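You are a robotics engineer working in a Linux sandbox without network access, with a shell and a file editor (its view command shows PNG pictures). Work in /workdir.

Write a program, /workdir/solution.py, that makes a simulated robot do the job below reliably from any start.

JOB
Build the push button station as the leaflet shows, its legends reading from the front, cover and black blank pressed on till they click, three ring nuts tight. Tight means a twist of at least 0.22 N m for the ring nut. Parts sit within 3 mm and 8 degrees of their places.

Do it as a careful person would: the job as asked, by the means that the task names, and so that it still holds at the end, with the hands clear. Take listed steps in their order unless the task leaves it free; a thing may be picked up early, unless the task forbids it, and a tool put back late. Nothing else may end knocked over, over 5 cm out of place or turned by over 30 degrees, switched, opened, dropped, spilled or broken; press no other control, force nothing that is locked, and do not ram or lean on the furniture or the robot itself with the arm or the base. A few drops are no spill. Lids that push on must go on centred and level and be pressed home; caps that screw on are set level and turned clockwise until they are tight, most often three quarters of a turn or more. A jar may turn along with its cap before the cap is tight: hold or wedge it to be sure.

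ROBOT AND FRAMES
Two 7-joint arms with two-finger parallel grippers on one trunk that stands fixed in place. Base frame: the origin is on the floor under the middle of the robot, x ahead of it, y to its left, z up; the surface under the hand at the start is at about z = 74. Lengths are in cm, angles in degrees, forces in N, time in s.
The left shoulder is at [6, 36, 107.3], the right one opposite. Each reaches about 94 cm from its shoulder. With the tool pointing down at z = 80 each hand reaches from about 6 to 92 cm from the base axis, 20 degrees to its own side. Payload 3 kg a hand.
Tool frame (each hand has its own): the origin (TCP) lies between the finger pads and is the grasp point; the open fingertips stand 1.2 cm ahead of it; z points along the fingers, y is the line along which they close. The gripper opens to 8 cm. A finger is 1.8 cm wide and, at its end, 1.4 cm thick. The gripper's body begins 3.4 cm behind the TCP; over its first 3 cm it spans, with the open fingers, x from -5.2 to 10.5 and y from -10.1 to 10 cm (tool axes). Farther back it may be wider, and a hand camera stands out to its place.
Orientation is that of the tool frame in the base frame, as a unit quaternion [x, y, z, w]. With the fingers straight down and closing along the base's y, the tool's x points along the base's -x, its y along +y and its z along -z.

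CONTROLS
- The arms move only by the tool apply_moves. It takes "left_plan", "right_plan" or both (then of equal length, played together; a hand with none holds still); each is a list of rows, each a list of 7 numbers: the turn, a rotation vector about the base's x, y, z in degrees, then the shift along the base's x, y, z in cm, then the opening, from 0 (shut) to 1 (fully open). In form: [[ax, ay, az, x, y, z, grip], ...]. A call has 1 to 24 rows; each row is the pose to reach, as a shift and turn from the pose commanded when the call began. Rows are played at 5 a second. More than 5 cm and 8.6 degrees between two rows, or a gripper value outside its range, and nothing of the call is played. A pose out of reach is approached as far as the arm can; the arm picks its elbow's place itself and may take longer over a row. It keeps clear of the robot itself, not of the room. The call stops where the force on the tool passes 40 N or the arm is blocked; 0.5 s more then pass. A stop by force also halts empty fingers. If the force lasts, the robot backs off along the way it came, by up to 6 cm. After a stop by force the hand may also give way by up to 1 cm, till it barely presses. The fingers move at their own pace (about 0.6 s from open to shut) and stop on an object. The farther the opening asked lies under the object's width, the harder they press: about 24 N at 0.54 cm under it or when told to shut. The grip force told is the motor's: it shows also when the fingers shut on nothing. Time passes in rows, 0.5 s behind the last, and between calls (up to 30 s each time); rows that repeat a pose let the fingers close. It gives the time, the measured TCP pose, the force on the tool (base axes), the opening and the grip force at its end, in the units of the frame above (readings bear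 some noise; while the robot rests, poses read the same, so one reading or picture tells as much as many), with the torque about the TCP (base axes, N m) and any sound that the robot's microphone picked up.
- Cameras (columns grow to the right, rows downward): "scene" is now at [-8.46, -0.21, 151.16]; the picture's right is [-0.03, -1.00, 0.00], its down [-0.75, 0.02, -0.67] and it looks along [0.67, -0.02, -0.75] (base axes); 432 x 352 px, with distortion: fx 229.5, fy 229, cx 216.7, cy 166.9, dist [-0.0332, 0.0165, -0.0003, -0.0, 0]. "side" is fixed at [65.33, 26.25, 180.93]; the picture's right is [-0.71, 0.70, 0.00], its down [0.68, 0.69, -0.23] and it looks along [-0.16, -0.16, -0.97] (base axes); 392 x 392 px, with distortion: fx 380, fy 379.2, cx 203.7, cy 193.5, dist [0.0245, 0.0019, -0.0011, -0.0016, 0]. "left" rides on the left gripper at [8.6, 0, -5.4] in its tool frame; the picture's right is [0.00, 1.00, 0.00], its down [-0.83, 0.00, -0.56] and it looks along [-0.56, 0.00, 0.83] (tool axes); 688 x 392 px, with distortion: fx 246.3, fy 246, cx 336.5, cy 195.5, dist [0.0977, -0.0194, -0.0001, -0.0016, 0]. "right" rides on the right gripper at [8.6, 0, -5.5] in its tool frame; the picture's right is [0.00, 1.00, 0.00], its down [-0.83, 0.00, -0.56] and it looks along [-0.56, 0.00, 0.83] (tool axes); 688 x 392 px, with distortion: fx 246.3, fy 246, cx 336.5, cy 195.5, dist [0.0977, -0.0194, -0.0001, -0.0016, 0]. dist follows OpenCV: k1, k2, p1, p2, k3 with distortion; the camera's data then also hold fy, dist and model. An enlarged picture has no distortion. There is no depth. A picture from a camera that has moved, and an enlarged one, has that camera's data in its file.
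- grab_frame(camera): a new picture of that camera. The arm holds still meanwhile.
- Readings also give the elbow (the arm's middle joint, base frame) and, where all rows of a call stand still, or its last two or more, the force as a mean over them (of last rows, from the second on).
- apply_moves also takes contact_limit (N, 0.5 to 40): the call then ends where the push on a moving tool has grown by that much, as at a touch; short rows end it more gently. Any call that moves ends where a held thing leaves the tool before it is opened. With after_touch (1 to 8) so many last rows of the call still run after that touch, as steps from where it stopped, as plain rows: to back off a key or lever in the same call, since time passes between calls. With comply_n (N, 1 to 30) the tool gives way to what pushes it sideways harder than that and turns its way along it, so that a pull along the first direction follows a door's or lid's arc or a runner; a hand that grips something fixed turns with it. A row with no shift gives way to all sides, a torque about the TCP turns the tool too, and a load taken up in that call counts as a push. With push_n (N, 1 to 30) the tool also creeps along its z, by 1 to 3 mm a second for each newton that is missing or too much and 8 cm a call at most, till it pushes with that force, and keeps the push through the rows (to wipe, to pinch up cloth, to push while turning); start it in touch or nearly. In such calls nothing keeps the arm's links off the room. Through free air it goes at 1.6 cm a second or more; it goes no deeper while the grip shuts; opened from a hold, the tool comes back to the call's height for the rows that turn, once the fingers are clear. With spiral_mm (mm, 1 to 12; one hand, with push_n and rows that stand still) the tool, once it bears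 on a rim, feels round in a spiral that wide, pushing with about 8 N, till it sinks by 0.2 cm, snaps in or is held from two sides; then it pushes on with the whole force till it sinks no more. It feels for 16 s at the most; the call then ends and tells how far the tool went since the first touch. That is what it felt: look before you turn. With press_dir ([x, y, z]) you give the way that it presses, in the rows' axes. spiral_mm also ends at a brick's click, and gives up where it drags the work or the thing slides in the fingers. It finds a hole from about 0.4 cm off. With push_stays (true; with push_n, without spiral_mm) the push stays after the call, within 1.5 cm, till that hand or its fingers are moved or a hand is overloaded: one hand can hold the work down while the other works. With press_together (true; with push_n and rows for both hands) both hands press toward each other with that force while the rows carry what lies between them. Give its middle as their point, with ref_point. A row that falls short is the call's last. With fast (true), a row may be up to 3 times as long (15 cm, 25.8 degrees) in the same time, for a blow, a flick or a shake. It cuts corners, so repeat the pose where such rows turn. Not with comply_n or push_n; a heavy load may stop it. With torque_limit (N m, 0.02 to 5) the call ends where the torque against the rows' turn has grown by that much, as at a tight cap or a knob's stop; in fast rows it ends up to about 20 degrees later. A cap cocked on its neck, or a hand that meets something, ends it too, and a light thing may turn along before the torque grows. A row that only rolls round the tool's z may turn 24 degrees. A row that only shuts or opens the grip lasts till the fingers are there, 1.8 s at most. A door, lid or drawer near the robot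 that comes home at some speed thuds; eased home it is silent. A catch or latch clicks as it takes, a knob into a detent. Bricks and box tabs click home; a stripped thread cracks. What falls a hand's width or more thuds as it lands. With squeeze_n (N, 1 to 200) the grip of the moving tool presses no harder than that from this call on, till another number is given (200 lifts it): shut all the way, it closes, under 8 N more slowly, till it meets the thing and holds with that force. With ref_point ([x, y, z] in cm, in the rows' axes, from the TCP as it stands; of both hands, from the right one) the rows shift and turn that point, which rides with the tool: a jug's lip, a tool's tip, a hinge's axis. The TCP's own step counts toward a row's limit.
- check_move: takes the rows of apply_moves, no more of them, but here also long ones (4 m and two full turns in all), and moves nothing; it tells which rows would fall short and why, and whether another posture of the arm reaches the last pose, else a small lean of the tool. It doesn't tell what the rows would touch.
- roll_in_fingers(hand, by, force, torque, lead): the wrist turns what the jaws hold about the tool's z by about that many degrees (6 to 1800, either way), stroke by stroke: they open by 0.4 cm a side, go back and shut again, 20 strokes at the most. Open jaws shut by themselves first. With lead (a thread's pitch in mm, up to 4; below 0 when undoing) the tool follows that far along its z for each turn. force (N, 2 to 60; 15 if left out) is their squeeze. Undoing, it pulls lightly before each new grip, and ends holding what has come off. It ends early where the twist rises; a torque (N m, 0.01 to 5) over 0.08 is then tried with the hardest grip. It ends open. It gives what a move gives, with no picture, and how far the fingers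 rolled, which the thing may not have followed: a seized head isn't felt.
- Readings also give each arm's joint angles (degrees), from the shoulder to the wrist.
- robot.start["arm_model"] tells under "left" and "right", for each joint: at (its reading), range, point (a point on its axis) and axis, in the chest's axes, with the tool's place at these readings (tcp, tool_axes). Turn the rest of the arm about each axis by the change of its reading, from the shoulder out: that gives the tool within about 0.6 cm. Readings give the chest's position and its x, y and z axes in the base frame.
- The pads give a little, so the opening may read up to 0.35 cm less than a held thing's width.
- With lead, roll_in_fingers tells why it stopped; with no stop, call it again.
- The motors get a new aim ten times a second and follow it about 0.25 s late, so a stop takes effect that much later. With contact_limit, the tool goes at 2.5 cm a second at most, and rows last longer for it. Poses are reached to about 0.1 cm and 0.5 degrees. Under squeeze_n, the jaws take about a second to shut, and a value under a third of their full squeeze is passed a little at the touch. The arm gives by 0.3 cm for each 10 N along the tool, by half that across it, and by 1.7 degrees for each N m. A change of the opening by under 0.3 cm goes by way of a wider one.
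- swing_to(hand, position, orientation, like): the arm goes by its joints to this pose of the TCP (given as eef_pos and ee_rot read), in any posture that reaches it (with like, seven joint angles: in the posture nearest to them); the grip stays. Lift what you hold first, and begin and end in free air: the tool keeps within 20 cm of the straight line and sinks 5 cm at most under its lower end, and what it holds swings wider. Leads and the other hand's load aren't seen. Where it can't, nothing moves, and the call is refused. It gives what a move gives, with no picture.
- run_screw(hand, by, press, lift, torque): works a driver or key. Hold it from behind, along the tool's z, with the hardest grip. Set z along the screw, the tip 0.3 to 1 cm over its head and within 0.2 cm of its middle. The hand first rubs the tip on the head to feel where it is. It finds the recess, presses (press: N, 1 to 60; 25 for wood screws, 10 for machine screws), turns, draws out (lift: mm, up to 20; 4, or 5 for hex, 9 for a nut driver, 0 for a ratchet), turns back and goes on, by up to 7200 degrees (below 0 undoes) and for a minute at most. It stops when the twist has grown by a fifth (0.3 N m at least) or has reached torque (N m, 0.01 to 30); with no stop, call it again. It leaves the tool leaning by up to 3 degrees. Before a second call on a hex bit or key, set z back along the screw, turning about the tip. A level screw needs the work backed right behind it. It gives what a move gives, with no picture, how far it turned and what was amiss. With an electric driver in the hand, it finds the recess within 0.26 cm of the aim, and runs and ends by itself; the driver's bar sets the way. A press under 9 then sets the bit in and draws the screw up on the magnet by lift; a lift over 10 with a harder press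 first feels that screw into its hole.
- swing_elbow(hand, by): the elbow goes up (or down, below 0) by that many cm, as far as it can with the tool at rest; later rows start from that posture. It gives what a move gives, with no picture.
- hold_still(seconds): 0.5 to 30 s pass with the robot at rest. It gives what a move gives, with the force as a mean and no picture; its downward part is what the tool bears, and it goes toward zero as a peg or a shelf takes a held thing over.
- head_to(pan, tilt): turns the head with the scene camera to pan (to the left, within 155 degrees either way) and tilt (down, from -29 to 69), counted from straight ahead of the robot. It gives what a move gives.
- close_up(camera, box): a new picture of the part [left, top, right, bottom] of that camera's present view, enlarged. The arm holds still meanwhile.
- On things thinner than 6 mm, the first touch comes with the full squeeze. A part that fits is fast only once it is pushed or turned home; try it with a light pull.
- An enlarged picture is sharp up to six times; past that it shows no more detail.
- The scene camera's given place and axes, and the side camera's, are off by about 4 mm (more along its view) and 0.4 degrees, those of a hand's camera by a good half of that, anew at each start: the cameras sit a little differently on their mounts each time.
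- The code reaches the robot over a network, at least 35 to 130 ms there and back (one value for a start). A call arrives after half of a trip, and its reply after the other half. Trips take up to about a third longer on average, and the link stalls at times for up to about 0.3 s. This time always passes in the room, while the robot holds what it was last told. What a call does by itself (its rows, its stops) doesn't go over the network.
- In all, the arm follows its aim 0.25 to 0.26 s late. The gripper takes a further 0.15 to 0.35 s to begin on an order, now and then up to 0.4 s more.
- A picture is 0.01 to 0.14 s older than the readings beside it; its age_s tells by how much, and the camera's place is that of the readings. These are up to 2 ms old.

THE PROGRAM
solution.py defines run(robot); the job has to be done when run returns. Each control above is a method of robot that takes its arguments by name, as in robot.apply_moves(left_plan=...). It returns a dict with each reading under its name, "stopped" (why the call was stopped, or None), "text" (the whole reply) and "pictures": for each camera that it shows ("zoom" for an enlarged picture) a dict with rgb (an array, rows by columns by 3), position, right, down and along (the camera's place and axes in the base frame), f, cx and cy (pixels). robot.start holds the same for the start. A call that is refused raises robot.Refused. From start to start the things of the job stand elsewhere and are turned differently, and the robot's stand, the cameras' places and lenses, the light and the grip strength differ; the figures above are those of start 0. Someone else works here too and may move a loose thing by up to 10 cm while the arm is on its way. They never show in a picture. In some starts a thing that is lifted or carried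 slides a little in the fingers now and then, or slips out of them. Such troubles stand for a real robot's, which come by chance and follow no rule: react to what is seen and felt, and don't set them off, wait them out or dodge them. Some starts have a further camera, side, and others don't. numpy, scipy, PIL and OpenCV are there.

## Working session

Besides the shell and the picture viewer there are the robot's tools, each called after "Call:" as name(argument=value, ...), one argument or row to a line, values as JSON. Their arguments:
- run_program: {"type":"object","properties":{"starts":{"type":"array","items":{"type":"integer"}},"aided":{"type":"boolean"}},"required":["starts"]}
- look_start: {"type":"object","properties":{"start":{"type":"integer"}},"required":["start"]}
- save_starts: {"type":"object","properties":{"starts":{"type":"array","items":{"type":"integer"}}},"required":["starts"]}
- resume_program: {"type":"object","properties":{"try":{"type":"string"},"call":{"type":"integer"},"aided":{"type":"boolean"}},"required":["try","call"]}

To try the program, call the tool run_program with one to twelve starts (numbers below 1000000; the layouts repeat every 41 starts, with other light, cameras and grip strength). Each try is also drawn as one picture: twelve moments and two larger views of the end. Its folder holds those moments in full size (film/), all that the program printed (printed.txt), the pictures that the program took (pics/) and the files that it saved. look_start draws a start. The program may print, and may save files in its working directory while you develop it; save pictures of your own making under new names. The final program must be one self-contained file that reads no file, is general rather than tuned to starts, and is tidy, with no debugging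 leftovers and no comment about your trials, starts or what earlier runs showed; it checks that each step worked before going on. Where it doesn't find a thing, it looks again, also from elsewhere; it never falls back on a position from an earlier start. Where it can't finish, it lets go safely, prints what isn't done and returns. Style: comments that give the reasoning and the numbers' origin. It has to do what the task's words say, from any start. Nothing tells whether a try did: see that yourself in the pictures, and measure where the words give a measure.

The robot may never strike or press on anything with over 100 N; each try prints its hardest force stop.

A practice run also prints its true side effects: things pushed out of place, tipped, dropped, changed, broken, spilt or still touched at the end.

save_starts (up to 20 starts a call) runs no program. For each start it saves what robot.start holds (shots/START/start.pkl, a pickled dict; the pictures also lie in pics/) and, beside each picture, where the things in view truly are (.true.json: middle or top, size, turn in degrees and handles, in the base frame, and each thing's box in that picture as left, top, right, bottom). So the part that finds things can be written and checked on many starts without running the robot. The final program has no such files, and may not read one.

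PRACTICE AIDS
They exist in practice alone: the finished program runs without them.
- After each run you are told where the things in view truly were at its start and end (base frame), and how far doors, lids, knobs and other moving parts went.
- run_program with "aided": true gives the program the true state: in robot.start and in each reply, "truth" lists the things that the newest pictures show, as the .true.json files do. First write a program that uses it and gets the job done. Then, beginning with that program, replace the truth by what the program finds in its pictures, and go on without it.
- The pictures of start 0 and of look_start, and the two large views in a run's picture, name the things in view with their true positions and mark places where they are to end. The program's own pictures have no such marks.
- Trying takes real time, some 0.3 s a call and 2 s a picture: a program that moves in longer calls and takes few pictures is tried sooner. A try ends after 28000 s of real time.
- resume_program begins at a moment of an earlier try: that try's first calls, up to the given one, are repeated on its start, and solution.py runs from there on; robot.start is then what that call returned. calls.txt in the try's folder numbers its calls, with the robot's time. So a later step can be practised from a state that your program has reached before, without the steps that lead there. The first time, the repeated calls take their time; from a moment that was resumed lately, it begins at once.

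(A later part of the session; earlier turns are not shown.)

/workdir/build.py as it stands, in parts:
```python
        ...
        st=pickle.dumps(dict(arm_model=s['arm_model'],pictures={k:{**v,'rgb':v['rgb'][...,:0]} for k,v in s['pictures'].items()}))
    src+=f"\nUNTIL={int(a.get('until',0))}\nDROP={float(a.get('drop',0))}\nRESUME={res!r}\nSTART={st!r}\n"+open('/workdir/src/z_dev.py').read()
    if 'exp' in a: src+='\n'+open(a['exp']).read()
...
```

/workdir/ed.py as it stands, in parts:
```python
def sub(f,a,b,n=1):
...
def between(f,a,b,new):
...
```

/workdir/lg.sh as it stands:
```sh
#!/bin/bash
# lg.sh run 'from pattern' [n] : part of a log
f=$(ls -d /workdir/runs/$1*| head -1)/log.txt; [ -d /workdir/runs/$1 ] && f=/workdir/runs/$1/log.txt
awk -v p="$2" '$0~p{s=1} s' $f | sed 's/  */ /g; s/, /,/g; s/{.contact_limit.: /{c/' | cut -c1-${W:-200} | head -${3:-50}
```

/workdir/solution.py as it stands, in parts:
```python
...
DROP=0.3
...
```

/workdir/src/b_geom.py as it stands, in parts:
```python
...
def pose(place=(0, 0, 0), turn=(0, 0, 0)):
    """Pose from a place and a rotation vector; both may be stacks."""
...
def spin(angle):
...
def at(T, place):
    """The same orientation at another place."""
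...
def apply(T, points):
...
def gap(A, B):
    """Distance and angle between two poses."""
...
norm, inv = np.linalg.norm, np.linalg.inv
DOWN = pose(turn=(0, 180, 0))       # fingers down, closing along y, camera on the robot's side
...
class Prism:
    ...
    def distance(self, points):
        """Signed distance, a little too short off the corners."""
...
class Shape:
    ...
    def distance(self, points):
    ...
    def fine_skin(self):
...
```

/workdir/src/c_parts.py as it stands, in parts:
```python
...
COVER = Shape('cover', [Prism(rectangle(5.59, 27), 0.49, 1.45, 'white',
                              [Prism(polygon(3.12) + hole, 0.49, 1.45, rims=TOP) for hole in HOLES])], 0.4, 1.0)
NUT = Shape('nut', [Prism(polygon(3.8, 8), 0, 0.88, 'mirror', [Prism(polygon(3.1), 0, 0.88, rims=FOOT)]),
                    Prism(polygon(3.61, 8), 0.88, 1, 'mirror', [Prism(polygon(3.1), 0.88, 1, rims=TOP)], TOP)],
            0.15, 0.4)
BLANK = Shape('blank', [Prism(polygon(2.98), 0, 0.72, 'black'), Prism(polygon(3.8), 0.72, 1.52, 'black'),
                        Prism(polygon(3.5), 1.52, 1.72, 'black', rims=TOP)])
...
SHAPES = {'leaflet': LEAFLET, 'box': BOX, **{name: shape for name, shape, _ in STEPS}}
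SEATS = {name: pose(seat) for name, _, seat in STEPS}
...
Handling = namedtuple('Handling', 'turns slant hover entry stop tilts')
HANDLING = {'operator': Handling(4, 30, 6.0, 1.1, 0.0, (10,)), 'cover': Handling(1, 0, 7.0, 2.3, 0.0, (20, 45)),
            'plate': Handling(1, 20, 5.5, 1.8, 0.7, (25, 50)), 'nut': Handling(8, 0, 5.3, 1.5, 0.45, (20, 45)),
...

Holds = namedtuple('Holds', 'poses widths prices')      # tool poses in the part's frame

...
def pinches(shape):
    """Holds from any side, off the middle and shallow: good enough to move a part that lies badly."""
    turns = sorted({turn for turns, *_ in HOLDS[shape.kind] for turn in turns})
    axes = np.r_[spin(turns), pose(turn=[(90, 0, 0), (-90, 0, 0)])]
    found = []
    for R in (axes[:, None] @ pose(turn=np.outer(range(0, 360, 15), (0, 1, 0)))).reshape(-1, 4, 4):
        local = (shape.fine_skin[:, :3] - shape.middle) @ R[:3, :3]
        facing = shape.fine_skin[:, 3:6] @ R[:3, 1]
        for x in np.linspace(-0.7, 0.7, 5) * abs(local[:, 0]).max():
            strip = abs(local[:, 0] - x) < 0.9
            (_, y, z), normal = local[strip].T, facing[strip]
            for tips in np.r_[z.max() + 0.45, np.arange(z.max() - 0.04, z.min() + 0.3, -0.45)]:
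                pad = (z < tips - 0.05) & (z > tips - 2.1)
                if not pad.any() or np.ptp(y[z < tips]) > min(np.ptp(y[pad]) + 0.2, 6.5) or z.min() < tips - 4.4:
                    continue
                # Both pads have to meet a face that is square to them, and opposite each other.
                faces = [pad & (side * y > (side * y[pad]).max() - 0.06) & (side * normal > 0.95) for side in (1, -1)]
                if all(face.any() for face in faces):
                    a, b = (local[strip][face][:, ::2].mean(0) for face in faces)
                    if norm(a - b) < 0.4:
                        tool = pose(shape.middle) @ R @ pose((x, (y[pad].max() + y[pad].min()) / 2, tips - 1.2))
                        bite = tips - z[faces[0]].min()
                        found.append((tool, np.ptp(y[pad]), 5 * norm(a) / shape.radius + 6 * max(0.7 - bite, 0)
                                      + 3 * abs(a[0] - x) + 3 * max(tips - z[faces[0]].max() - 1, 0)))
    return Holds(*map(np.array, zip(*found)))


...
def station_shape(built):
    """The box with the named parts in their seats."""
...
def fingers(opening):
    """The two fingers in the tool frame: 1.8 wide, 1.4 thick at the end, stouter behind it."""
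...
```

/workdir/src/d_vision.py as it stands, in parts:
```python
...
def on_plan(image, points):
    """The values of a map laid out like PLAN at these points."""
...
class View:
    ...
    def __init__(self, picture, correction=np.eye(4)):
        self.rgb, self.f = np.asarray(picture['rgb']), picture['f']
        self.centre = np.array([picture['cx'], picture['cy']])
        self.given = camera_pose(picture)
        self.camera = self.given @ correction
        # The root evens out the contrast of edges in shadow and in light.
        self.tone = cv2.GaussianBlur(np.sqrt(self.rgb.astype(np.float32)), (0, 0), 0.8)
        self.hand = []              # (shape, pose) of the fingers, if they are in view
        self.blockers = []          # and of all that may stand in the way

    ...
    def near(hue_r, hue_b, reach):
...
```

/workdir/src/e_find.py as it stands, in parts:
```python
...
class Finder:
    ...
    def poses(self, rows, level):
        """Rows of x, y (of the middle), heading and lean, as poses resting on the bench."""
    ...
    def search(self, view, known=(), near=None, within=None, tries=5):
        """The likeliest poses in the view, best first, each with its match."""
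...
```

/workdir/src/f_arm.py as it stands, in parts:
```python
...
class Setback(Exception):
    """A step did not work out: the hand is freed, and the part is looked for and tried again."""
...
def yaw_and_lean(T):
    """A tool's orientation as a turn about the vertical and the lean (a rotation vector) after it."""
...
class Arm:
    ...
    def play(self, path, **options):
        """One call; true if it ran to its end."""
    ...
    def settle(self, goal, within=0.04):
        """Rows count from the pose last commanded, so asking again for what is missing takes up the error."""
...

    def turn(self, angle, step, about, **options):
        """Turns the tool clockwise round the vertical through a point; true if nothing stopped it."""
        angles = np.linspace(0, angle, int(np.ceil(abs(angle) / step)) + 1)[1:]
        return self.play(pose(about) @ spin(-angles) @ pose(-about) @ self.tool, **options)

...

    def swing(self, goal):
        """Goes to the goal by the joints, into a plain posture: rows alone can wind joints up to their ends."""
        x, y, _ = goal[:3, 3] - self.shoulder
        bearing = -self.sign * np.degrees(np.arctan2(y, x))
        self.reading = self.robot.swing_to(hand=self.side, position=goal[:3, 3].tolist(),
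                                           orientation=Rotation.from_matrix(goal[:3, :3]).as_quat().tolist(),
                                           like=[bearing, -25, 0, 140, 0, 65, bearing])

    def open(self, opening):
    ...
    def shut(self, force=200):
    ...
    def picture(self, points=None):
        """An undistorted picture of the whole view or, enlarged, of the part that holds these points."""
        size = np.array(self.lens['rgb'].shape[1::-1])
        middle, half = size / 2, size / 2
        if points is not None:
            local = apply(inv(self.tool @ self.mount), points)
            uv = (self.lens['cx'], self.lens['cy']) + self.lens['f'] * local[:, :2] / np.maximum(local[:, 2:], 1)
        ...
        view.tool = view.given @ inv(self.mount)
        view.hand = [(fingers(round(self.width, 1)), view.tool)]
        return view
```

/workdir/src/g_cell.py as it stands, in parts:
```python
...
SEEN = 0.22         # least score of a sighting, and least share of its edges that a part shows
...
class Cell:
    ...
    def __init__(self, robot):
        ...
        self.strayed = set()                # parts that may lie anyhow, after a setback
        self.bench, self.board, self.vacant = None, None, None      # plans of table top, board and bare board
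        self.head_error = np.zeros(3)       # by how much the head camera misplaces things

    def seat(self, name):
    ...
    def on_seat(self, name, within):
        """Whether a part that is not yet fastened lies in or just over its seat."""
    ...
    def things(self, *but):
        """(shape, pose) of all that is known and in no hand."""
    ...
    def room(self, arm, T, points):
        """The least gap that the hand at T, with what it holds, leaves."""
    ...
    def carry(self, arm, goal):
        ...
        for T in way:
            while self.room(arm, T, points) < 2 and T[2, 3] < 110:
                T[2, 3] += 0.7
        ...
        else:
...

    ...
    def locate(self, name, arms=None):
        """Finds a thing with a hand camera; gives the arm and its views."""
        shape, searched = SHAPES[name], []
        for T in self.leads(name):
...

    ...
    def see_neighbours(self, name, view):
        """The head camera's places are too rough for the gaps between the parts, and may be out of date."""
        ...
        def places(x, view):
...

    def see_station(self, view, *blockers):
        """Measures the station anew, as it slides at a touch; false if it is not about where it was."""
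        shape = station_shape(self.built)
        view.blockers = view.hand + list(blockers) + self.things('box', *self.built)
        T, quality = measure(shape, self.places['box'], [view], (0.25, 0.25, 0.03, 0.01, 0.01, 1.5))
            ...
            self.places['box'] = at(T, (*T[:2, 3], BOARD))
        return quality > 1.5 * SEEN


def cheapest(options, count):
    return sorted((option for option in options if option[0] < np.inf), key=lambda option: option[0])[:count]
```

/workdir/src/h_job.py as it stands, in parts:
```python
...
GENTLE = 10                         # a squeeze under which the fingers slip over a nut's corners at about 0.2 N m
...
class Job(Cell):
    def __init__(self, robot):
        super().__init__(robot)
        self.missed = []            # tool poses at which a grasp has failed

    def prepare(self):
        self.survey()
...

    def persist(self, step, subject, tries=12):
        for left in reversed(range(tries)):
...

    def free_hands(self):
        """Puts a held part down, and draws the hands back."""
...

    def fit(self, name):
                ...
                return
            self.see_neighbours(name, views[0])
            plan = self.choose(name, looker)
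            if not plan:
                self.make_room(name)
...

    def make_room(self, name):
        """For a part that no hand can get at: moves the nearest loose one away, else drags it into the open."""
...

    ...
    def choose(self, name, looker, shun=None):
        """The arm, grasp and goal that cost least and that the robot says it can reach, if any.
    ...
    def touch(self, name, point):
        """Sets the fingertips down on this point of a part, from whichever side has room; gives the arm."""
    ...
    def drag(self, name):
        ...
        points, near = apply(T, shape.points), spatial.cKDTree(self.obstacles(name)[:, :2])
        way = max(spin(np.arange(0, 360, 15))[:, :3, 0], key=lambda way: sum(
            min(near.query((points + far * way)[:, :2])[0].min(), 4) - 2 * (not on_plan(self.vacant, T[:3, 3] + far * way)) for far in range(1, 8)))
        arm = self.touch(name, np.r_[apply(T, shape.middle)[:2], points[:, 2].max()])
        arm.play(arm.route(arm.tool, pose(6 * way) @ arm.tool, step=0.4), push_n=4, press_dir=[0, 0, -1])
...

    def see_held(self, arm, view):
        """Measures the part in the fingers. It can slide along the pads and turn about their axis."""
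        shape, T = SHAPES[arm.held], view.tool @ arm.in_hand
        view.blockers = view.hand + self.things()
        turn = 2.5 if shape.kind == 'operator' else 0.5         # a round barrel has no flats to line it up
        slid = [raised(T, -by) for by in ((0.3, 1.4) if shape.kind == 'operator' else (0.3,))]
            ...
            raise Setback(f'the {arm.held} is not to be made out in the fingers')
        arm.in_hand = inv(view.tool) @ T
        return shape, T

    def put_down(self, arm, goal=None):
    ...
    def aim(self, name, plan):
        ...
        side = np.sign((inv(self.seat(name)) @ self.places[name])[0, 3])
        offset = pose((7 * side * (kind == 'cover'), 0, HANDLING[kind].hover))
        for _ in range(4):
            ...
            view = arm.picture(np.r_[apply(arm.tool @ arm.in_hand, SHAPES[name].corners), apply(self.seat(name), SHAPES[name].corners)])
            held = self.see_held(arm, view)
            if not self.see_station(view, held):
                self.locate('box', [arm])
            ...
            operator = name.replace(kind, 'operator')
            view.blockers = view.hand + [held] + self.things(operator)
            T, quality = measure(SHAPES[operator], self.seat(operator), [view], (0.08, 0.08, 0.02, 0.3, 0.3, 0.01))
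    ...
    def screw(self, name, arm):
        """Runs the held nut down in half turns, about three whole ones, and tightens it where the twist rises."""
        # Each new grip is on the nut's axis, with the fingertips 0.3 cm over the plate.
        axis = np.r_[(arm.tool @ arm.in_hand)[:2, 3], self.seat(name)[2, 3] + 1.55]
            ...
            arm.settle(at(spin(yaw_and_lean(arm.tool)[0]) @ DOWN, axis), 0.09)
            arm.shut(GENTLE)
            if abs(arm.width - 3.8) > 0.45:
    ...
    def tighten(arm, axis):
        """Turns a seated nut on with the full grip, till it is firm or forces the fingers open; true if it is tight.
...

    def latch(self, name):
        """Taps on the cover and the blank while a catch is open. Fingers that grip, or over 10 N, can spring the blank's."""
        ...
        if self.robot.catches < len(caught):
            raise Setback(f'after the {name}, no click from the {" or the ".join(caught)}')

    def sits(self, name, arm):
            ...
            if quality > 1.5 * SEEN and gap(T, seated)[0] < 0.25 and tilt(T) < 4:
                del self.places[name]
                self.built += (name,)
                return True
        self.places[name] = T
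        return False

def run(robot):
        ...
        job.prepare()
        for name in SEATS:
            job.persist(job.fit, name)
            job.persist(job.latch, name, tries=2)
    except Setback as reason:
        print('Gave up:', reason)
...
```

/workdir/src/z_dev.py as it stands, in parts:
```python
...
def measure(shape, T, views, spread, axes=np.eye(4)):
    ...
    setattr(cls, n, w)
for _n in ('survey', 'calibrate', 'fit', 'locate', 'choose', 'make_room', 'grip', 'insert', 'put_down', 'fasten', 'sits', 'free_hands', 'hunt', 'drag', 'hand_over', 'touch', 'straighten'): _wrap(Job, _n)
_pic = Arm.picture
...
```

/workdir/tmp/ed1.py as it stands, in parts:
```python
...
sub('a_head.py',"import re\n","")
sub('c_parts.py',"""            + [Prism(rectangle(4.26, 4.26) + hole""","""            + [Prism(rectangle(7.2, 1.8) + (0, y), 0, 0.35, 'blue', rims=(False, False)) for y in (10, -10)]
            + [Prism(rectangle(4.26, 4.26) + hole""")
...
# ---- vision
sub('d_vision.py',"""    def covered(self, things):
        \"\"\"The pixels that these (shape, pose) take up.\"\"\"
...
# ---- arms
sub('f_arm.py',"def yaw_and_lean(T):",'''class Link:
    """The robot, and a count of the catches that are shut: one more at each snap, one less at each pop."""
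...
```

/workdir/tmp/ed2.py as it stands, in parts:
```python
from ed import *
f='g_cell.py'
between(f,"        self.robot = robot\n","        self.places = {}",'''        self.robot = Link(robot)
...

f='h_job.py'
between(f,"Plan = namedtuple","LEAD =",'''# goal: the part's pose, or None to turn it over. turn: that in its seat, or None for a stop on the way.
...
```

View /workdir/runs/031_start58/film.png

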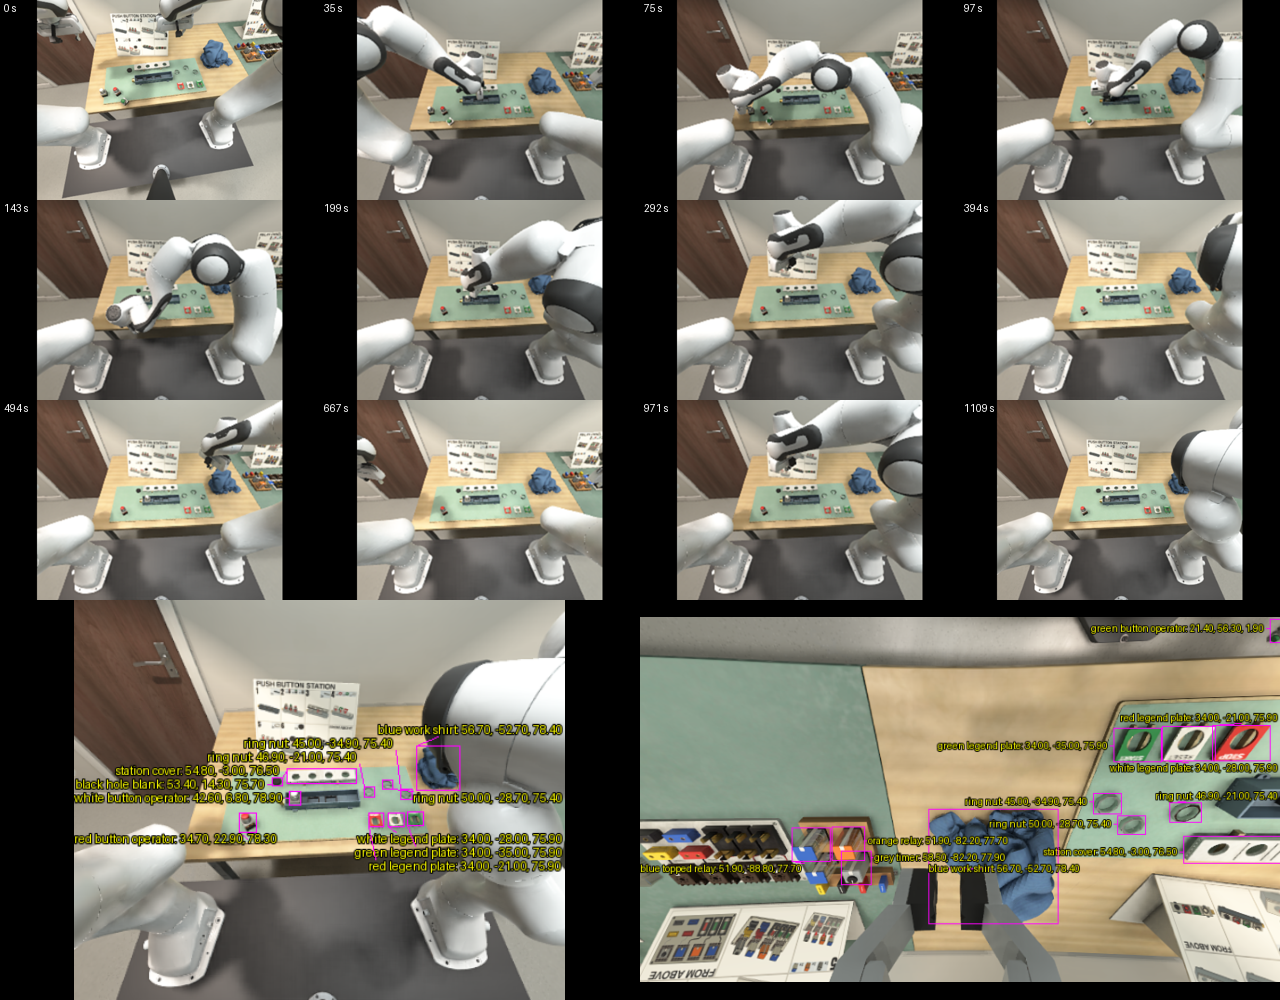

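```bash
cd /workdir && for s in 8 14; do echo == $s; grep -E "plan |SETBACK|hunt#|TEST DROP|MAKE_ROOM|DRAG|HAND_OVER|STRAIGHTEN|force on the tool passed|blocked|40 N|REFUSED" runs/031_start$s/log.txt | sed 's/  */ /g; s/, /,/g' | awk '/cover/{s=1} s' | cut -c1-170 | head -${N:-34}; done
```

```text
== 8
[177 323s] TEST DROP cover 5 9
[179 328s] SETBACK Setback the cover slipped out of the fingers
[189 342s] hunt#75 cover v[35,36,37] [0.83,0.83,0.83,0.82,0.82,0.82,0.59,0.49,0.48] [60.1 -8.2 75.25] h-0.4 t8.6 err [-0.05 -0. 0.11] true y-90.0 t10
[189 342s] MAKE_ROOM cover (wall 452)
[189 342s] DRAG cover (wall 452)
[206 389s] hunt#80 cover v[38,39,40] [0.83,0.83,0.83,0.83,0.83,0.83,0.83,0.82,0.48] [ 62.1 -11.97 75.24] h-4.4 t9.2 err [-0.05 0.04 0.1 ] true y-94.0 t10
[214 389s] MAKE_ROOM cover (wall 539)
[214 389s] DRAG cover (wall 539)
[232 435s] hunt#85 cover v[41,42,43] [0.82,0.82,0.82,0.81,0.77,0.74,0.55,0.54,0.1] [ 61.88 -10.75 75.25] h-3.4 t9.5 err [-0.08 -0.04 0.11] true y-93.0 t10
[232 435s] MAKE_ROOM cover (wall 600)
[232 435s] DRAG cover (wall 600)
[248 485s] hunt#90 cover v[44,45,46] [0.82,0.82,0.82,0.81,0.81,0.5,0.48,0.41,0.37] [61.39 -8.49 75.25] h-0.8 t9.2 err [-0.06 0.01 0.11] true y-91.0 t10
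[250 485s] MAKE_ROOM cover (wall 692)
[250 485s] DRAG cover (wall 692)
[267 538s] hunt#95 cover v[47,48,49] [0.83,0.83,0.83,0.83,0.83,0.6,0.6,0.51,0.41] [ 61.87 -11.53 75.23] h-0.9 t9.3 err [-0.08 -0.03 0.09] true y-91.0 t10
[275 538s] MAKE_ROOM cover (wall 778)
[275 538s] DRAG cover (wall 778)
[288 579s] SETBACK Setback the cover gets no nearer to its seat
[300 605s] hunt#100 cover v[50,51,52] [0.82,0.82,0.82,0.81,0.81,0.81,0.75,0.55,0.13] [61.71 -9.41 75.31] h-1.7 t8.8 err [-0.03 -0.01 0.16] true y-91.0 t9
[302 605s] MAKE_ROOM cover (wall 867)
[302 605s] DRAG cover (wall 867)
[321 654s] hunt#105 cover v[53,54,55] [0.79,0.79,0.79,0.79,0.79,0.58,0.58,0.49,0.14] [ 61.49 -11.59 75.2 ] h-1.4 t9.2 err [-0.07 0.01 0.06] true y-91.0 t10
[325 654s] MAKE_ROOM cover (wall 950)
[325 654s] DRAG cover (wall 950)
[349 720s] hunt#110 cover v[56,57,58] [0.79,0.78,0.78,0.78,0.78,0.78,0.53,0.44,0.38] [61.94 -9.29 75.32] h-0.0 t7.6 err [-0.09 0.01 0.08] true y-90.0 t8
[350 720s] plan right pick [ 61.62 -19.18 77.65] y91.0 l16.8 w 5.59 place ('[ 43.5 -17.99 84.65] y90.0 l5.0',20) STOPOVER
[364 758s] SETBACK Setback the cover slipped out of the fingers
[374 772s] hunt#118 cover v[60,61,62] [0.66,0.63,0.61,0.58,0.49,0.46,0.44,0.02] [ 59.16 -15.19 78.18] h168.4 t139.8 err [ 0.04 -0.09 0.14] true y-100.0 t41
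[374 772s] MAKE_ROOM cover (wall 1097)
[374 772s] DRAG cover (wall 1097)
[393 821s] hunt#124 cover v[63,64,65] [0.73,0.73,0.73,0.49,0.46,0.46,0.45,0.26,0.06] [ 57.93 -14.92 76.71] h-11.3 t40.4 err [0.05 0.09 0.15] true y-100.0 t41
[393 821s] MAKE_ROOM cover (wall 1152)
[393 821s] DRAG cover (wall 1152)
[410 867s] hunt#130 cover v[66,67,68] [0.46,0.46,0.46,0.45,0.44,0.4,0.4,0.26,0.0] [ 58.35 -12.58 76.64] h-10.7 t40.8 err [0.38 2.42 0.07] true y-100.0 t42
== 14
[154 248s] TEST DROP cover 2 11
[156 253s] SETBACK Setback the cover slipped out of the fingers
[166 267s] hunt#68 cover v[31,32,33] [0.83,0.83,0.83,0.83,0.83,0.83,0.83,0.57,0.16] [ 59.2 -10.31 75.59] h-12.7 t5.5 err [-0.09 0.07 0.06] true y-102.0 t6
[167 267s] plan right pick [61.08 -1.12 77.7 ] y77.4 l5.5 w 5.59 place ('[48.23 21.18 76.14] y60.0 l0.0',0) STOPOVER
[188 321s] hunt#76 cover v[35,36,37] [0.8,0.8,0.8,0.8,0.8,0.8,0.54,0.53,0.45] [43.45 13.2 74.86] h-29.8 t0.4 err [-0.05 -0. 0.13] true y-120.0 t0
[189 321s] plan right pick [43.44 13.2 76.66] y60.2 l0.4 w 5.59 place ('[47.94 -7.99 80.1 ] y89.9 l0.0',0) FINAL
[234 409s] SETBACK Setback the cover does not go in
[252 439s] hunt#93 cover v[42,43,44] [0.81,0.81,0.81,0.81,0.81,0.81,0.55,0.55,0.55] [43.56 13.2 74.85] h-30.2 t0.2 err [-0.04 -0.01 0.12] true y-120.0 t0
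[256 463s] plan left pick [43.56 13.19 76.65] y-120.2 l0.2 w 5.59 place ('[47.89 -7.96 80.1 ] y-90.3 l0.0',0) FINAL
[300 544s] SETBACK Setback the cover does not go in
[323 577s] hunt#110 cover v[49,50,51] [0.77,0.77,0.77,0.77,0.77,0.77,0.77,0.52,0.52] [43.66 12.95 74.85] h-30.0 t0.1 err [ 0.06 -0.05 0.12] true y-120.0 t0
[324 577s] plan left pick [43.65 12.95 76.65] y-120.0 l0.1 w 5.59 place ('[48.15 -8.04 80.1 ] y-89.7 l0.0',0) FINAL
[356 668s] SETBACK Setback the cover is not to be made out in the fingers
[361 678s] put_down.feel l 15 {'contact_limit': 3} [43.78 13.27 76.44] y-120.6 l6.7 F [-0.5,0.2,-1.4] Tz -0.04 w 5.6 STOP row 10 (left hand): the force on the tool passed
[362 679s] let_go.open l 1 [43.78 13.29 76.45] y-120.6 l7.1 F [-0.9,0.9,0.0] Tz 0.02 w 6.9 {'stops so far': '1,the hardest at 40 N'}
[363 680s] put_down.let_go l 5 [44. 13.7 79.84] y-120.6 l7.1 F [-0.1,-0.4,-0.4] Tz -0.02 w 6.9 {'stops so far': '1,the hardest at 40 N'}
[364 682s] let_go.move l 4 [44.21 14.03 82.84] y-120.6 l7.1 F [0.3,0.5,0.6] Tz -0.01 w 6.9 {'stops so far': '1,the hardest at 40 N'}
[365 684s] persist.free_hands l 6 {'contact_limit': 15} [44.39 14.27 88.84] y-120.6 l7.1 F [0.0,-0.3,0.2] Tz -0.03 w 6.9 {'stops so far': '1,the hardest at 40 N'}
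[367 690s] travel.move l 21 [37.54 13. 91.69] y-0.0 l0.2 F [0.1,-0.2,-0.4] Tz 0.0 w 6.9 J [-5,-14,44,157,18,35,23] {'stops so far': '1,the hardest at 40 N'}
[374 696s] travel.move l 24 [51.68 13.03 96.96] y180.0 l0.3 F [0.3,0.0,0.5] Tz -0.02 w 6.9 J [1,2,26,133,-1,46,-153] {'stops so far': '1,the hardest at 40 N'}
[375 697s] travel.move l 4 [51.81 12.92 97.07] y180.0 l0.2 F [0.7,0.6,0.1] Tz -0.02 w 6.9 J [1,2,26,133,-1,46,-152] {'stops so far': '1,the hardest at 40 N'}
[378 701s] travel.move l 14 [45.71 20.93 96.96] y-105.0 l0.1 F [0.5,-0.3,0.6] Tz 0.01 w 6.9 J [-7,-14,28,149,10,44,-91] {'stops so far': '1,the hardest at 40 N'}
[379 701s] hunt#126 cover v[56,57,58] [0.76,0.76,0.76,0.76,0.76,0.76,0.52,0.52,0.44] [43.56 12.84 74.86] h-30.3 t0.0 err [0.06 0.04 0.13] true y-121.0 t0
[380 701s] plan left pick [43.56 12.84 76.66] y-120.3 l0.0 w 5.59 place ('[48.08 -8.03 80.1 ] y-90.3 l0.0',0) FINAL
[381 718s] travel.move l 9 [43.45 12.87 83.28] y-120.3 l0.1 F [0.9,0.8,-0.3] Tz 0.0 w 6.81 J [-1,12,30,148,-16,22,-77] {'stops so far': '1,the hardest at 40 N'}
[383 720s] grip.move l 2 [43.59 12.79 80.17] y-120.3 l0.1 F [0.9,0.4,0.3] Tz -0.02 w 6.81 {'stops so far': '1,the hardest at 40 N'}
[384 722s] grip.feel l 9 {'contact_limit': 4} [43.59 12.86 76.64] y-120.3 l0.1 F [0.6,0.0,-0.3] Tz 0.02 w 6.81 {'stops so far': '1,the hardest at 40 N'}
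[385 723s] take.shut l 1 {'squeeze_n': 200} [43.57 12.86 76.65] y-120.7 l0.1 F [-0.4,0.3,0.8] Tz 0.07 w 5.61 g31.0 {'stops so far': '1,the hardest at 40 N'}
[386 725s] lift.feel l 5 {'contact_limit': 8} [43.56 12.89 79.06] y-120.7 l0.1 F [-0.3,-0.6,-1.5] Tz -0.03 w 5.61 {'stops so far': '1,the hardest at 40 N'}
[388 729s] carry.move l 15 [41.19 -7.98 87.1 ] y-90.6 l0.3 F [-0.7,0.3,-1.1] Tz 0.05 w 5.61 {'stops so far': '1,the hardest at 40 N'}
[390 730s] lower.move l 3 [48.01 -7.78 87.17] y-90.3 l0.5 F [0.2,0.0,-2.3] Tz 0.0 w 5.61 {'stops so far': '1,the hardest at 40 N'}
[391 733s] lower.feel l 12 {'contact_limit': 4} [47.96 -7.87 82.59] y-90.8 l0.5 F [-0.5,0.1,-2.3] Tz -0.02 w 5.61 {'stops so far': '1,the hardest at 40 N'}
[392 734s] lower.settle l 2 [47.97 -7.85 82.55] y-90.8 l0.3 F [0.0,-0.4,-2.8] Tz 0.0 w 5.61 {'stops so far': '1,the hardest at 40 N'}
[393 735s] lower.settle l 2 [47.98 -7.77 82.6 ] y-90.8 l0.3 F [-1.1,0.5,-2.8] Tz -0.01 w 5.61 {'stops so far': '1,the hardest at 40 N'}
```

```bash
cd /workdir && cat > slips.py <<'E'
import re,glob,sys,collections
C=collections.Counter(); runs=0; picks=0; per=collections.Counter()
for f in sorted(glob.glob('/workdir/runs/0[2-9]*/log.txt')):
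    r=f.split('/')[-2]
    if r<sys.argv[1]: continue
    L=open(f).read().splitlines(); n=sum('take.shut' in l for l in L)
    if n<5: continue
    runs+=1; picks+=n; out=[]
    for i,l in enumerate(L):
        m=re.search(r'SETBACK \w+ the (.*) (slipped|has slid)',l)
        if m and not any('TEST DROP' in x for x in L[i-3:i]):
            p=re.search(r'\] +(\w+\.\w+) [lr] (\d+).*?\[ *([-\d.]+) +([-\d.]+) +([-\d.]+)',L[i-1])
            j=max(k for k in range(i) if 'take.shut' in L[k]); t=lambda s:int(re.search(r' (\d+)s\]',s)[1])
            C[m[1].split()[-1],m[2]]+=1; out.append(f"{m[1].split()[-1]}{'~' if m[2]!='slipped' else ''}:{p[1].split('.')[0] if p else '?'}+{t(l)-t(L[j])}s")
    per[len([o for o in out if '~' not in o])]+=1
    if out: print(r,n,' '.join(out))
print(runs,picks,C,per)
E
./py slips.py 022
```

```text
026_start1 12 operator:carry+7s nut:carry+5s
026_start10 12 blank:carry+5s
026_start3 13 operator:carry+8s plate:carry+7s
026_start9 12 operator:carry+5s
028_start15 17 plate:carry+4s
028_start19 16 operator:lift+3s operator:carry+13s
030_start16 14 nut:lift+1s
031_start18 22 cover:travel+5s plate:carry+4s
031_start47 20 plate:carry+5s plate:carry+4s nut:carry+11s
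031_start50 20 cover:carry+5s
031_start8 12 cover:carry+4s
30 429 Counter({('operator', 'slipped'): 5, ('plate', 'slipped'): 5, ('nut', 'slipped'): 3, ('cover', 'slipped'): 3, ('blank', 'slipped'): 1}) Counter({0: 19, 1: 6, 2: 4, 3: 1})
```

```bash
cd /workdir && cat > pics.py <<'E'
import cv2,numpy as np,sys
a=[]
for x in sys.argv[1:]:
    if 'start' in x: r=x; continue
    im=cv2.resize(cv2.imread(f'/workdir/runs/{r}/v{int(x):03d}.png'),(600,342),interpolation=cv2.INTER_AREA); cv2.putText(im,r[4:]+' v'+x,(5,18),0,.55,(255,0,255),1,cv2.LINE_AA); a.append(im)
if len(a)%2: a.append(a[0]*0)
cv2.imwrite('/workdir/tmp/m.png',np.vstack([np.hstack(a[k:k+2]) for k in range(0,len(a),2)]))
E
./py pics.py 031_start14 31 35 39 031_start8 35 60 62; W=150 ./lg.sh 031_start14 '^.167 ' 40 | grep -v "fit#" | head -18
```

```text
[167 267s] plan right pick [61.08 -1.12 77.7 ] y77.4 l5.5 w 5.59 place ('[48.23 21.18 76.14] y60.0 l0.0',0) STOPOVER
[167 267s] GRIP cover (wall 382)
[168 289s] travel.move r 24 [60.53 -1.24 84.09] y77.6 l5.7 F [-0.1,0.2,0.7] Tz 0.02 w 6.74 J [4,38,30,108,-33,37,-23] 
[169 289s] picture v34 tool differs [0.01 0.06 0.06] 0.18
[170 290s] grip.move r 2 [60.72 -1.18 81.19] y77.1 l5.7 F [1.0,-0.9,0.8] Tz -0.03 w 6.74 
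[171 293s] grip.feel r 9 {c4} [61.04 -1.17 77.81] y77.6 l5.2 F [0.0,-0.6,0.6] Tz -0.05 w 6.74 
[172 294s] take.shut r 1 {'squeeze_n': 200} [61.02 -1.17 77.8 ] y77.6 l5.2 F [-0.2,0.4,0.6] Tz 0.04 w 5.58 g31.0 
[172 294s] PUT_DOWN right (wall 393)
[173 296s] lift.feel r 5 {c8} [61.13 -1.18 80.26] y77.6 l5.2 F [0.9,-0.5,-2.0] Tz -0.02 w 5.58 
[175 301s] carry.move r 21 [48.09 21.12 78.76] y60.2 l0.4 F [-0.4,0.3,-1.7] Tz -0.05 w 5.58 
[176 304s] put_down.feel r 15 {c3} [48.15 21.23 76.8 ] y60.2 l0.5 F [0.6,-0.6,-1.7] Tz 0.0 w 5.58 STOP row 10 (right hand): contact 
[177 305s] let_go.open r 1 [48.15 21.23 76.82] y60.3 l0.3 F [-0.3,0.0,-0.5] Tz -0.01 w 6.87 
[178 306s] put_down.let_go r 5 [48.23 21.15 80.3 ] y60.3 l0.3 F [-0.9,0.7,-0.3] Tz -0.01 w 6.87 
[179 308s] let_go.move r 4 [48.19 21.16 83.27] y60.3 l0.4 F [0.1,0.3,-1.1] Tz 0.01 w 6.87 
[179 308s] LOCATE cover (wall 419)
[181 311s] travel.move r 13 [37.49 12.92 91.81] y0.2 l0.3 F [0.1,-0.2,0.3] Tz -0.01 w 6.87 J [33,19,25,120,-12,44,65] 
[182 311s] HUNT cover right (wall 424)
[182 311s] sight#72 cover v35 [0.7,0.69] [43.44 13.23 74.86] h-29.7 t0.3 err [-0.06 0.02 0.13] true y-120.0 t0
```

View /workdir/tmp/m.png

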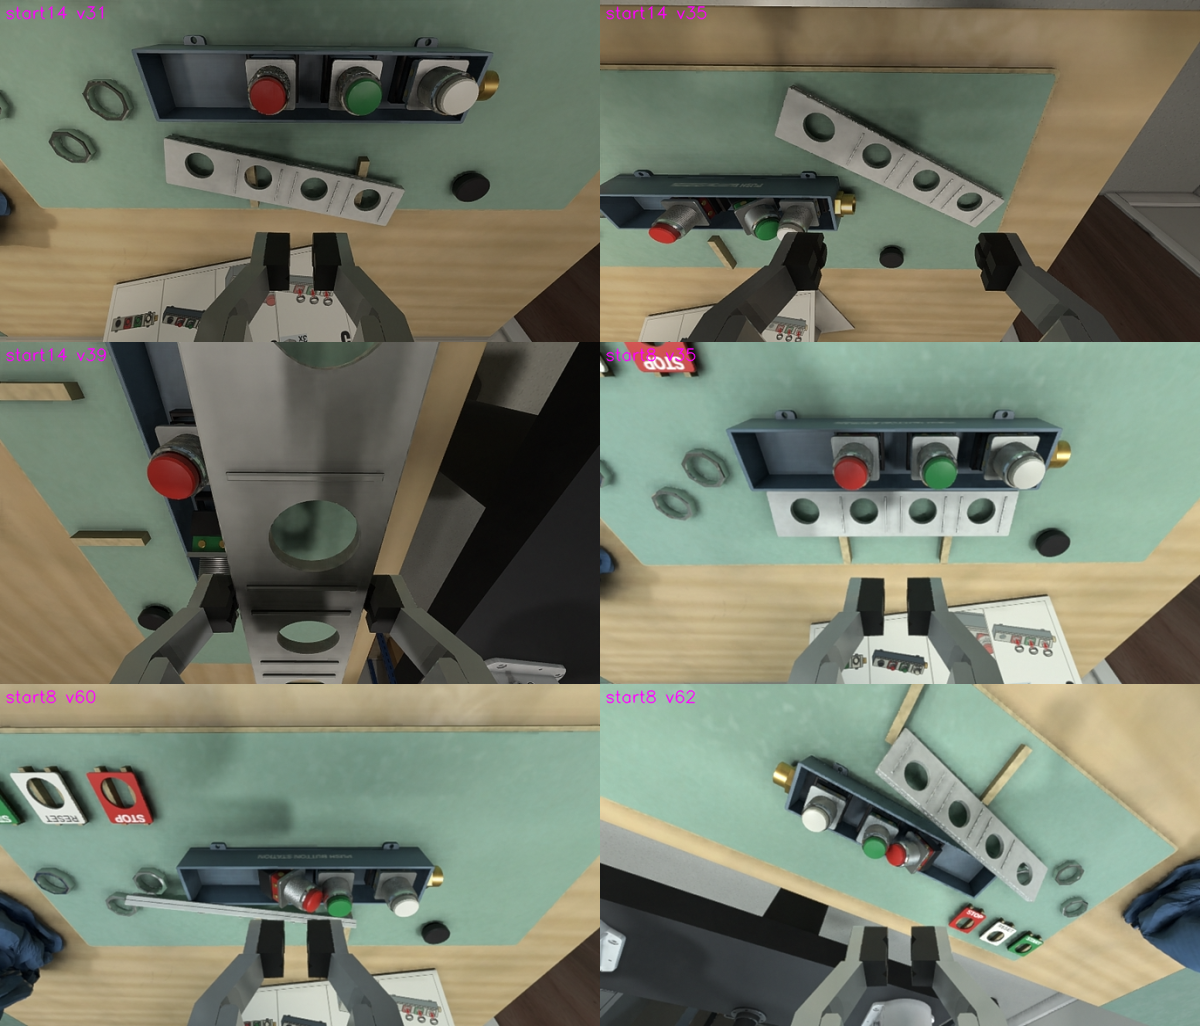

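```bash
cd /workdir && cat > tmp/p.py <<'E'
from ed import *
# ---- holds
sub('c_parts.py',"'cover': Handling(1, 0, 7.0,","'cover': Handling(1, 0, 5.5,")
sub('c_parts.py',"for x in np.linspace(-0.7, 0.7, 5) * abs(local[:, 0]).max():","for x in np.linspace(-1, 1, 5) * min(0.7 * abs(local[:, 0]).max(), LEVER):")
sub('c_parts.py','''    return Holds(*map(np.array, zip(*found)))
''','''    # One finger also fits into a hole, where the edges of its pad bear 1.27 cm from the middle.
    body = shape.prisms[0]
    thick = body.z1 - body.z0
    for hole, turn in product(body.cuts, turns):
        x, y = hole.outline.mean(0) @ spin(turn)[:2, :2]
        outer, inner = (body.outline @ spin(turn)[:2, 1]).max(), y + 1.27
        if outer - inner < 3 and np.hypot(x, y) < LEVER:
            wall = spin(turn) @ pose((x, (outer + inner) / 2, body.z0 + thick / 2))
            found += [(wall @ pose(turn=(0, flip, 0)) @ at(DOWN, (0, 0, 1.2 - thick / 3)) @ spin(roll), outer - inner, 3)
                      for flip, roll in product((0, 180), repeat=2)]
    return Holds(*map(np.array, zip(*found)))
''')
sub('c_parts.py','''Holds = namedtuple(''','''LEVER = 4.0         # held farther from its middle, the cover (2.4 N) droops in the fingers
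Holds = namedtuple(''')
sub('c_parts.py','''0.9)]}


LEVER''','''0.9)]}
LEVER''')
# ---- arm
between('f_arm.py','    def turn(self','    def swing','''    def turn(self, angle, step, about, sink=0.0, **options):
        """Turns the tool clockwise round the vertical through a point; true if nothing stopped it."""
        shares = np.linspace(0, 1, int(np.ceil(angle / step)) + 1)[1:]
        return self.play(pose(about - np.outer(shares, (0, 0, sink))) @ spin(-angle * shares) @ pose(-about) @ self.tool,
                         **options)

    def roll_back(self, place):
        """Rolls the last joint far back, 0.6 cm over this place and by whole flats of a nut, and comes down on it."""
        angle = 45 * round((-85 - self.wound) / 45)
        rows = at(self.tool, place + (0, 0, 0.6)) @ spin(angle * np.clip(np.arange(-1, 13) / 11, 0, 1))
        if not self.play([*rows, at(rows[-1], place), at(rows[-1], place)], torque_limit=0.2):
            raise Setback('a finger caught on something beside the nut')
        self.settle(at(spin(yaw_and_lean(self.tool)[0]) @ DOWN, place), 0.08)

''')
sub('f_arm.py','''        view.hand = [(fingers(round(self.width, 1)), view.tool)]
''','''        view.hand = [(fingers(round(self.width, 1)), view.tool)]
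        if self.held:
            view.hand.append((SHAPES[self.held], view.tool @ self.in_hand))
''')
sub('d_vision.py',"# (shape, pose) of the fingers, if they are in view","# (shape, pose) of the fingers and what they hold, if they are in view")
# ---- cell
sub('g_cell.py',"while self.room(arm, T, points) < 2 and","while self.room(arm, T, points) < 1.7 + shape.radius / 8 and")
sub('g_cell.py',"shape, searched = SHAPES[name], []","shape, last, searched = SHAPES[name], self.places.get(name), []")
sub('g_cell.py','''            del self.places[name]
            searched.append(point)''','''            del self.places[name]
            if name == 'box' and last is not None:
                self.places[name] = last            # the seats need a frame
            searched.append(point)''')
sub('g_cell.py','''    def see_station(self, view, *blockers):''','''    def see_station(self, view):''')
sub('g_cell.py',"view.hand + list(blockers) + self.things('box', *self.built)","view.hand + self.things('box', *self.built)")
sub('g_cell.py','''        return quality > 1.5 * SEEN

''','''        return quality > 1.5 * SEEN

    def recheck(self):
        """A mishap may have shoved the station or, till the cover is on, knocked an operator out of its socket."""
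        before = self.places['box']
        view, = self.locate('box')[1]
        for name in self.engaged & self.places.keys():
            self.places[name] = self.places['box'] @ inv(before) @ self.places[name]
        for name in self.built if 'cover' not in (*self.built, *self.engaged) else ():
            view.blockers = view.hand + self.things(name)
            T, quality = measure(SHAPES[name], self.seat(name), [view], (0.1, 0.1, 0.05, 1, 1, 2))
            if quality < 2 * SEEN or not np.less(gap(T, self.seat(name)), (0.3, 4)).all():
                self.suspects.add(name)

''')
sub('g_cell.py','''        self.bench, self.board''','''        self.suspects = set()               # operators that may have been knocked out of their seats
        self.bench, self.board''')
# ---- job
sub('h_job.py','''        self.missed = []            # tool poses at which a grasp has failed
''','''        self.missed = []            # tool poses at which a grasp has failed
        self.setbacks = Counter()
''')
between('h_job.py','    def persist','    def free_hands','''    def persist(self, step, subject):
        """Tries a step till it works, or its subject has had a dozen setbacks."""
        while True:
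            try:
                return step(subject)
            except Setback as setback:
                print('Setback:', setback)
                self.strayed.add(subject)
                self.setbacks[subject] += 1
                self.free_hands()
                if self.setbacks[subject] >= 12:
                    raise
            if subject in SEATS:
                with suppress(Setback):
                    self.recheck()

''')
sub('h_job.py','''            self.see_neighbours(name, views[0])
            plan = self.choose(name, looker)
''','''            # Operators in doubt come first, as soon as this part is off the station.
            hinders = self.suspects and not self.on_seat(name, 1)
            if hinders and not self.touches_station(name):
                return self.take_back()
            self.see_neighbours(name, views[0])
            plan = self.choose(name, looker, self.places['box'][:3, 3] if hinders else None)
''')
sub('h_job.py','''    def make_room(self''','''    def touches_station(self, name):
        points = apply(inv(self.places['box']) @ self.places[name], SHAPES[name].points)
        return station_shape(self.built).distance(points).min() < 0.5

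    def take_back(self):
        """Counts the operators in doubt as loose parts again."""
        self.places.update({name: self.seat(name) for name in self.suspects})
        self.built = tuple(name for name in self.built if name not in self.suspects)
        self.strayed |= self.suspects
        self.suspects = set()

    def make_room(self''')
between('h_job.py',"        way = max(spin(np.arange(0, 360, 15))","        arm = self.touch(name, np.r_[",'''
        def openness(shift):
            gaps = np.minimum(near.query((points + shift)[:, :2])[0], 4)
            return gaps.min() + gaps.mean() + 2 * on_plan(self.vacant, T[:3, 3] + shift)

        way = max(spin(np.arange(0, 360, 15))[:, :3, 0], key=lambda way: sum(openness(far * way) for far in range(1, 8)))
''')
sub('h_job.py','''        view.blockers = view.hand + self.things()
        turn = 2.5''','''        view.blockers = view.hand[:1] + self.things()
        turn = 2.5''')
sub('h_job.py','''        arm.in_hand = inv(view.tool) @ T
        return shape, T
''','''        arm.in_hand, view.hand[1] = inv(view.tool) @ T, (shape, T)
''')
sub('h_job.py','''            held = self.see_held(arm, view)
            if not self.see_station(view, held):''','''            self.see_held(arm, view)
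            if not self.see_station(view):''')
sub('h_job.py',"view.hand + [held] + self.things(operator)","view.hand + self.things(operator)")
sub('h_job.py',"offset = pose((7 * side","offset = pose((9 * side")
between('h_job.py','        # Each new grip is on the nut','            arm.shut(GENTLE)','''        # Each new grip is on the nut's axis, with the fingertips 0.4 cm over the plate.
        axis = np.r_[(arm.tool @ arm.in_hand)[:2, 3], self.seat(name)[2, 3] + 1.62]
        arm.held = None
        for _ in range(14):
            # The thread's pitch is 0.15 cm. The tool sinks a little faster, so that it never pulls.
            angle = np.clip(100 - arm.wound, 5, 176)
            free = arm.turn(angle, 7.5, axis, 0.22 * angle / 360, squeeze_n=GENTLE, torque_limit=0.1)
            if (not free or arm.twist > 0.1) and self.tighten(arm, axis):
                return
            arm.open(5.2)
            arm.roll_back(axis)
''')
sub('h_job.py','''                self.built += (name,)
''','''                self.built += (name,)
                self.strayed.discard(name)
                self.suspects *= 1
''')
sub('h_job.py','''                self.suspects *= 1
''','''                if name == 'cover':
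                    self.suspects = set()
''')
sub('h_job.py','''        for name in SEATS:
            job.persist(job.fit, name)
            job.persist(job.latch, name, tries=2)
''','''        while name := next((name for name in SEATS if name not in job.built), None):
            job.persist(job.fit, name)
            job.persist(job.latch, 'the catches')
''')
sub('h_job.py',"    def latch(self, name):","    def latch(self, subject):")
sub('h_job.py',"""raise Setback(f'after the {name}, no click from the {" or the ".join(caught)}')""","""raise Setback(f'no click from {subject} of the {" and the ".join(caught)}')""")
sub('z_dev.py',"'touch', 'straighten')","'touch', 'straighten', 'recheck', 'take_back')")
E
./py tmp/p.py; cat > tmp/t.py <<'E'
from dev import *
for sh in (COVER,NUT,SHAPES['red plate'],BLANK,SHAPES['red operator']):
    h=pinches(sh); k=h.prices==3
    print(sh.kind,len(h.poses),k.sum(),np.unique(h.widths[k].round(2)))
    for T,w in list(zip(h.poses[k],h.widths[k]))[:200]:
        d=fingers(round(w+1.2,1)).distance(apply(inv(T),sh.fine_skin[:,:3])).min(); d0=fingers(round(w,2)).distance(apply(inv(T),sh.fine_skin[:,:3])).min()
        assert d>0.25 and abs(d0)<0.12,(d,d0)
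E
./py tmp/t.py; python3 build.py drop=0.25
```

```text
cover 3768 16 [1.13 1.93]
nut 7192 32 [0.63]
plate 4698 16 [0.69 0.93 1.89]
blank 8708 0 []
operator 5156 0 []
2133 lines
```

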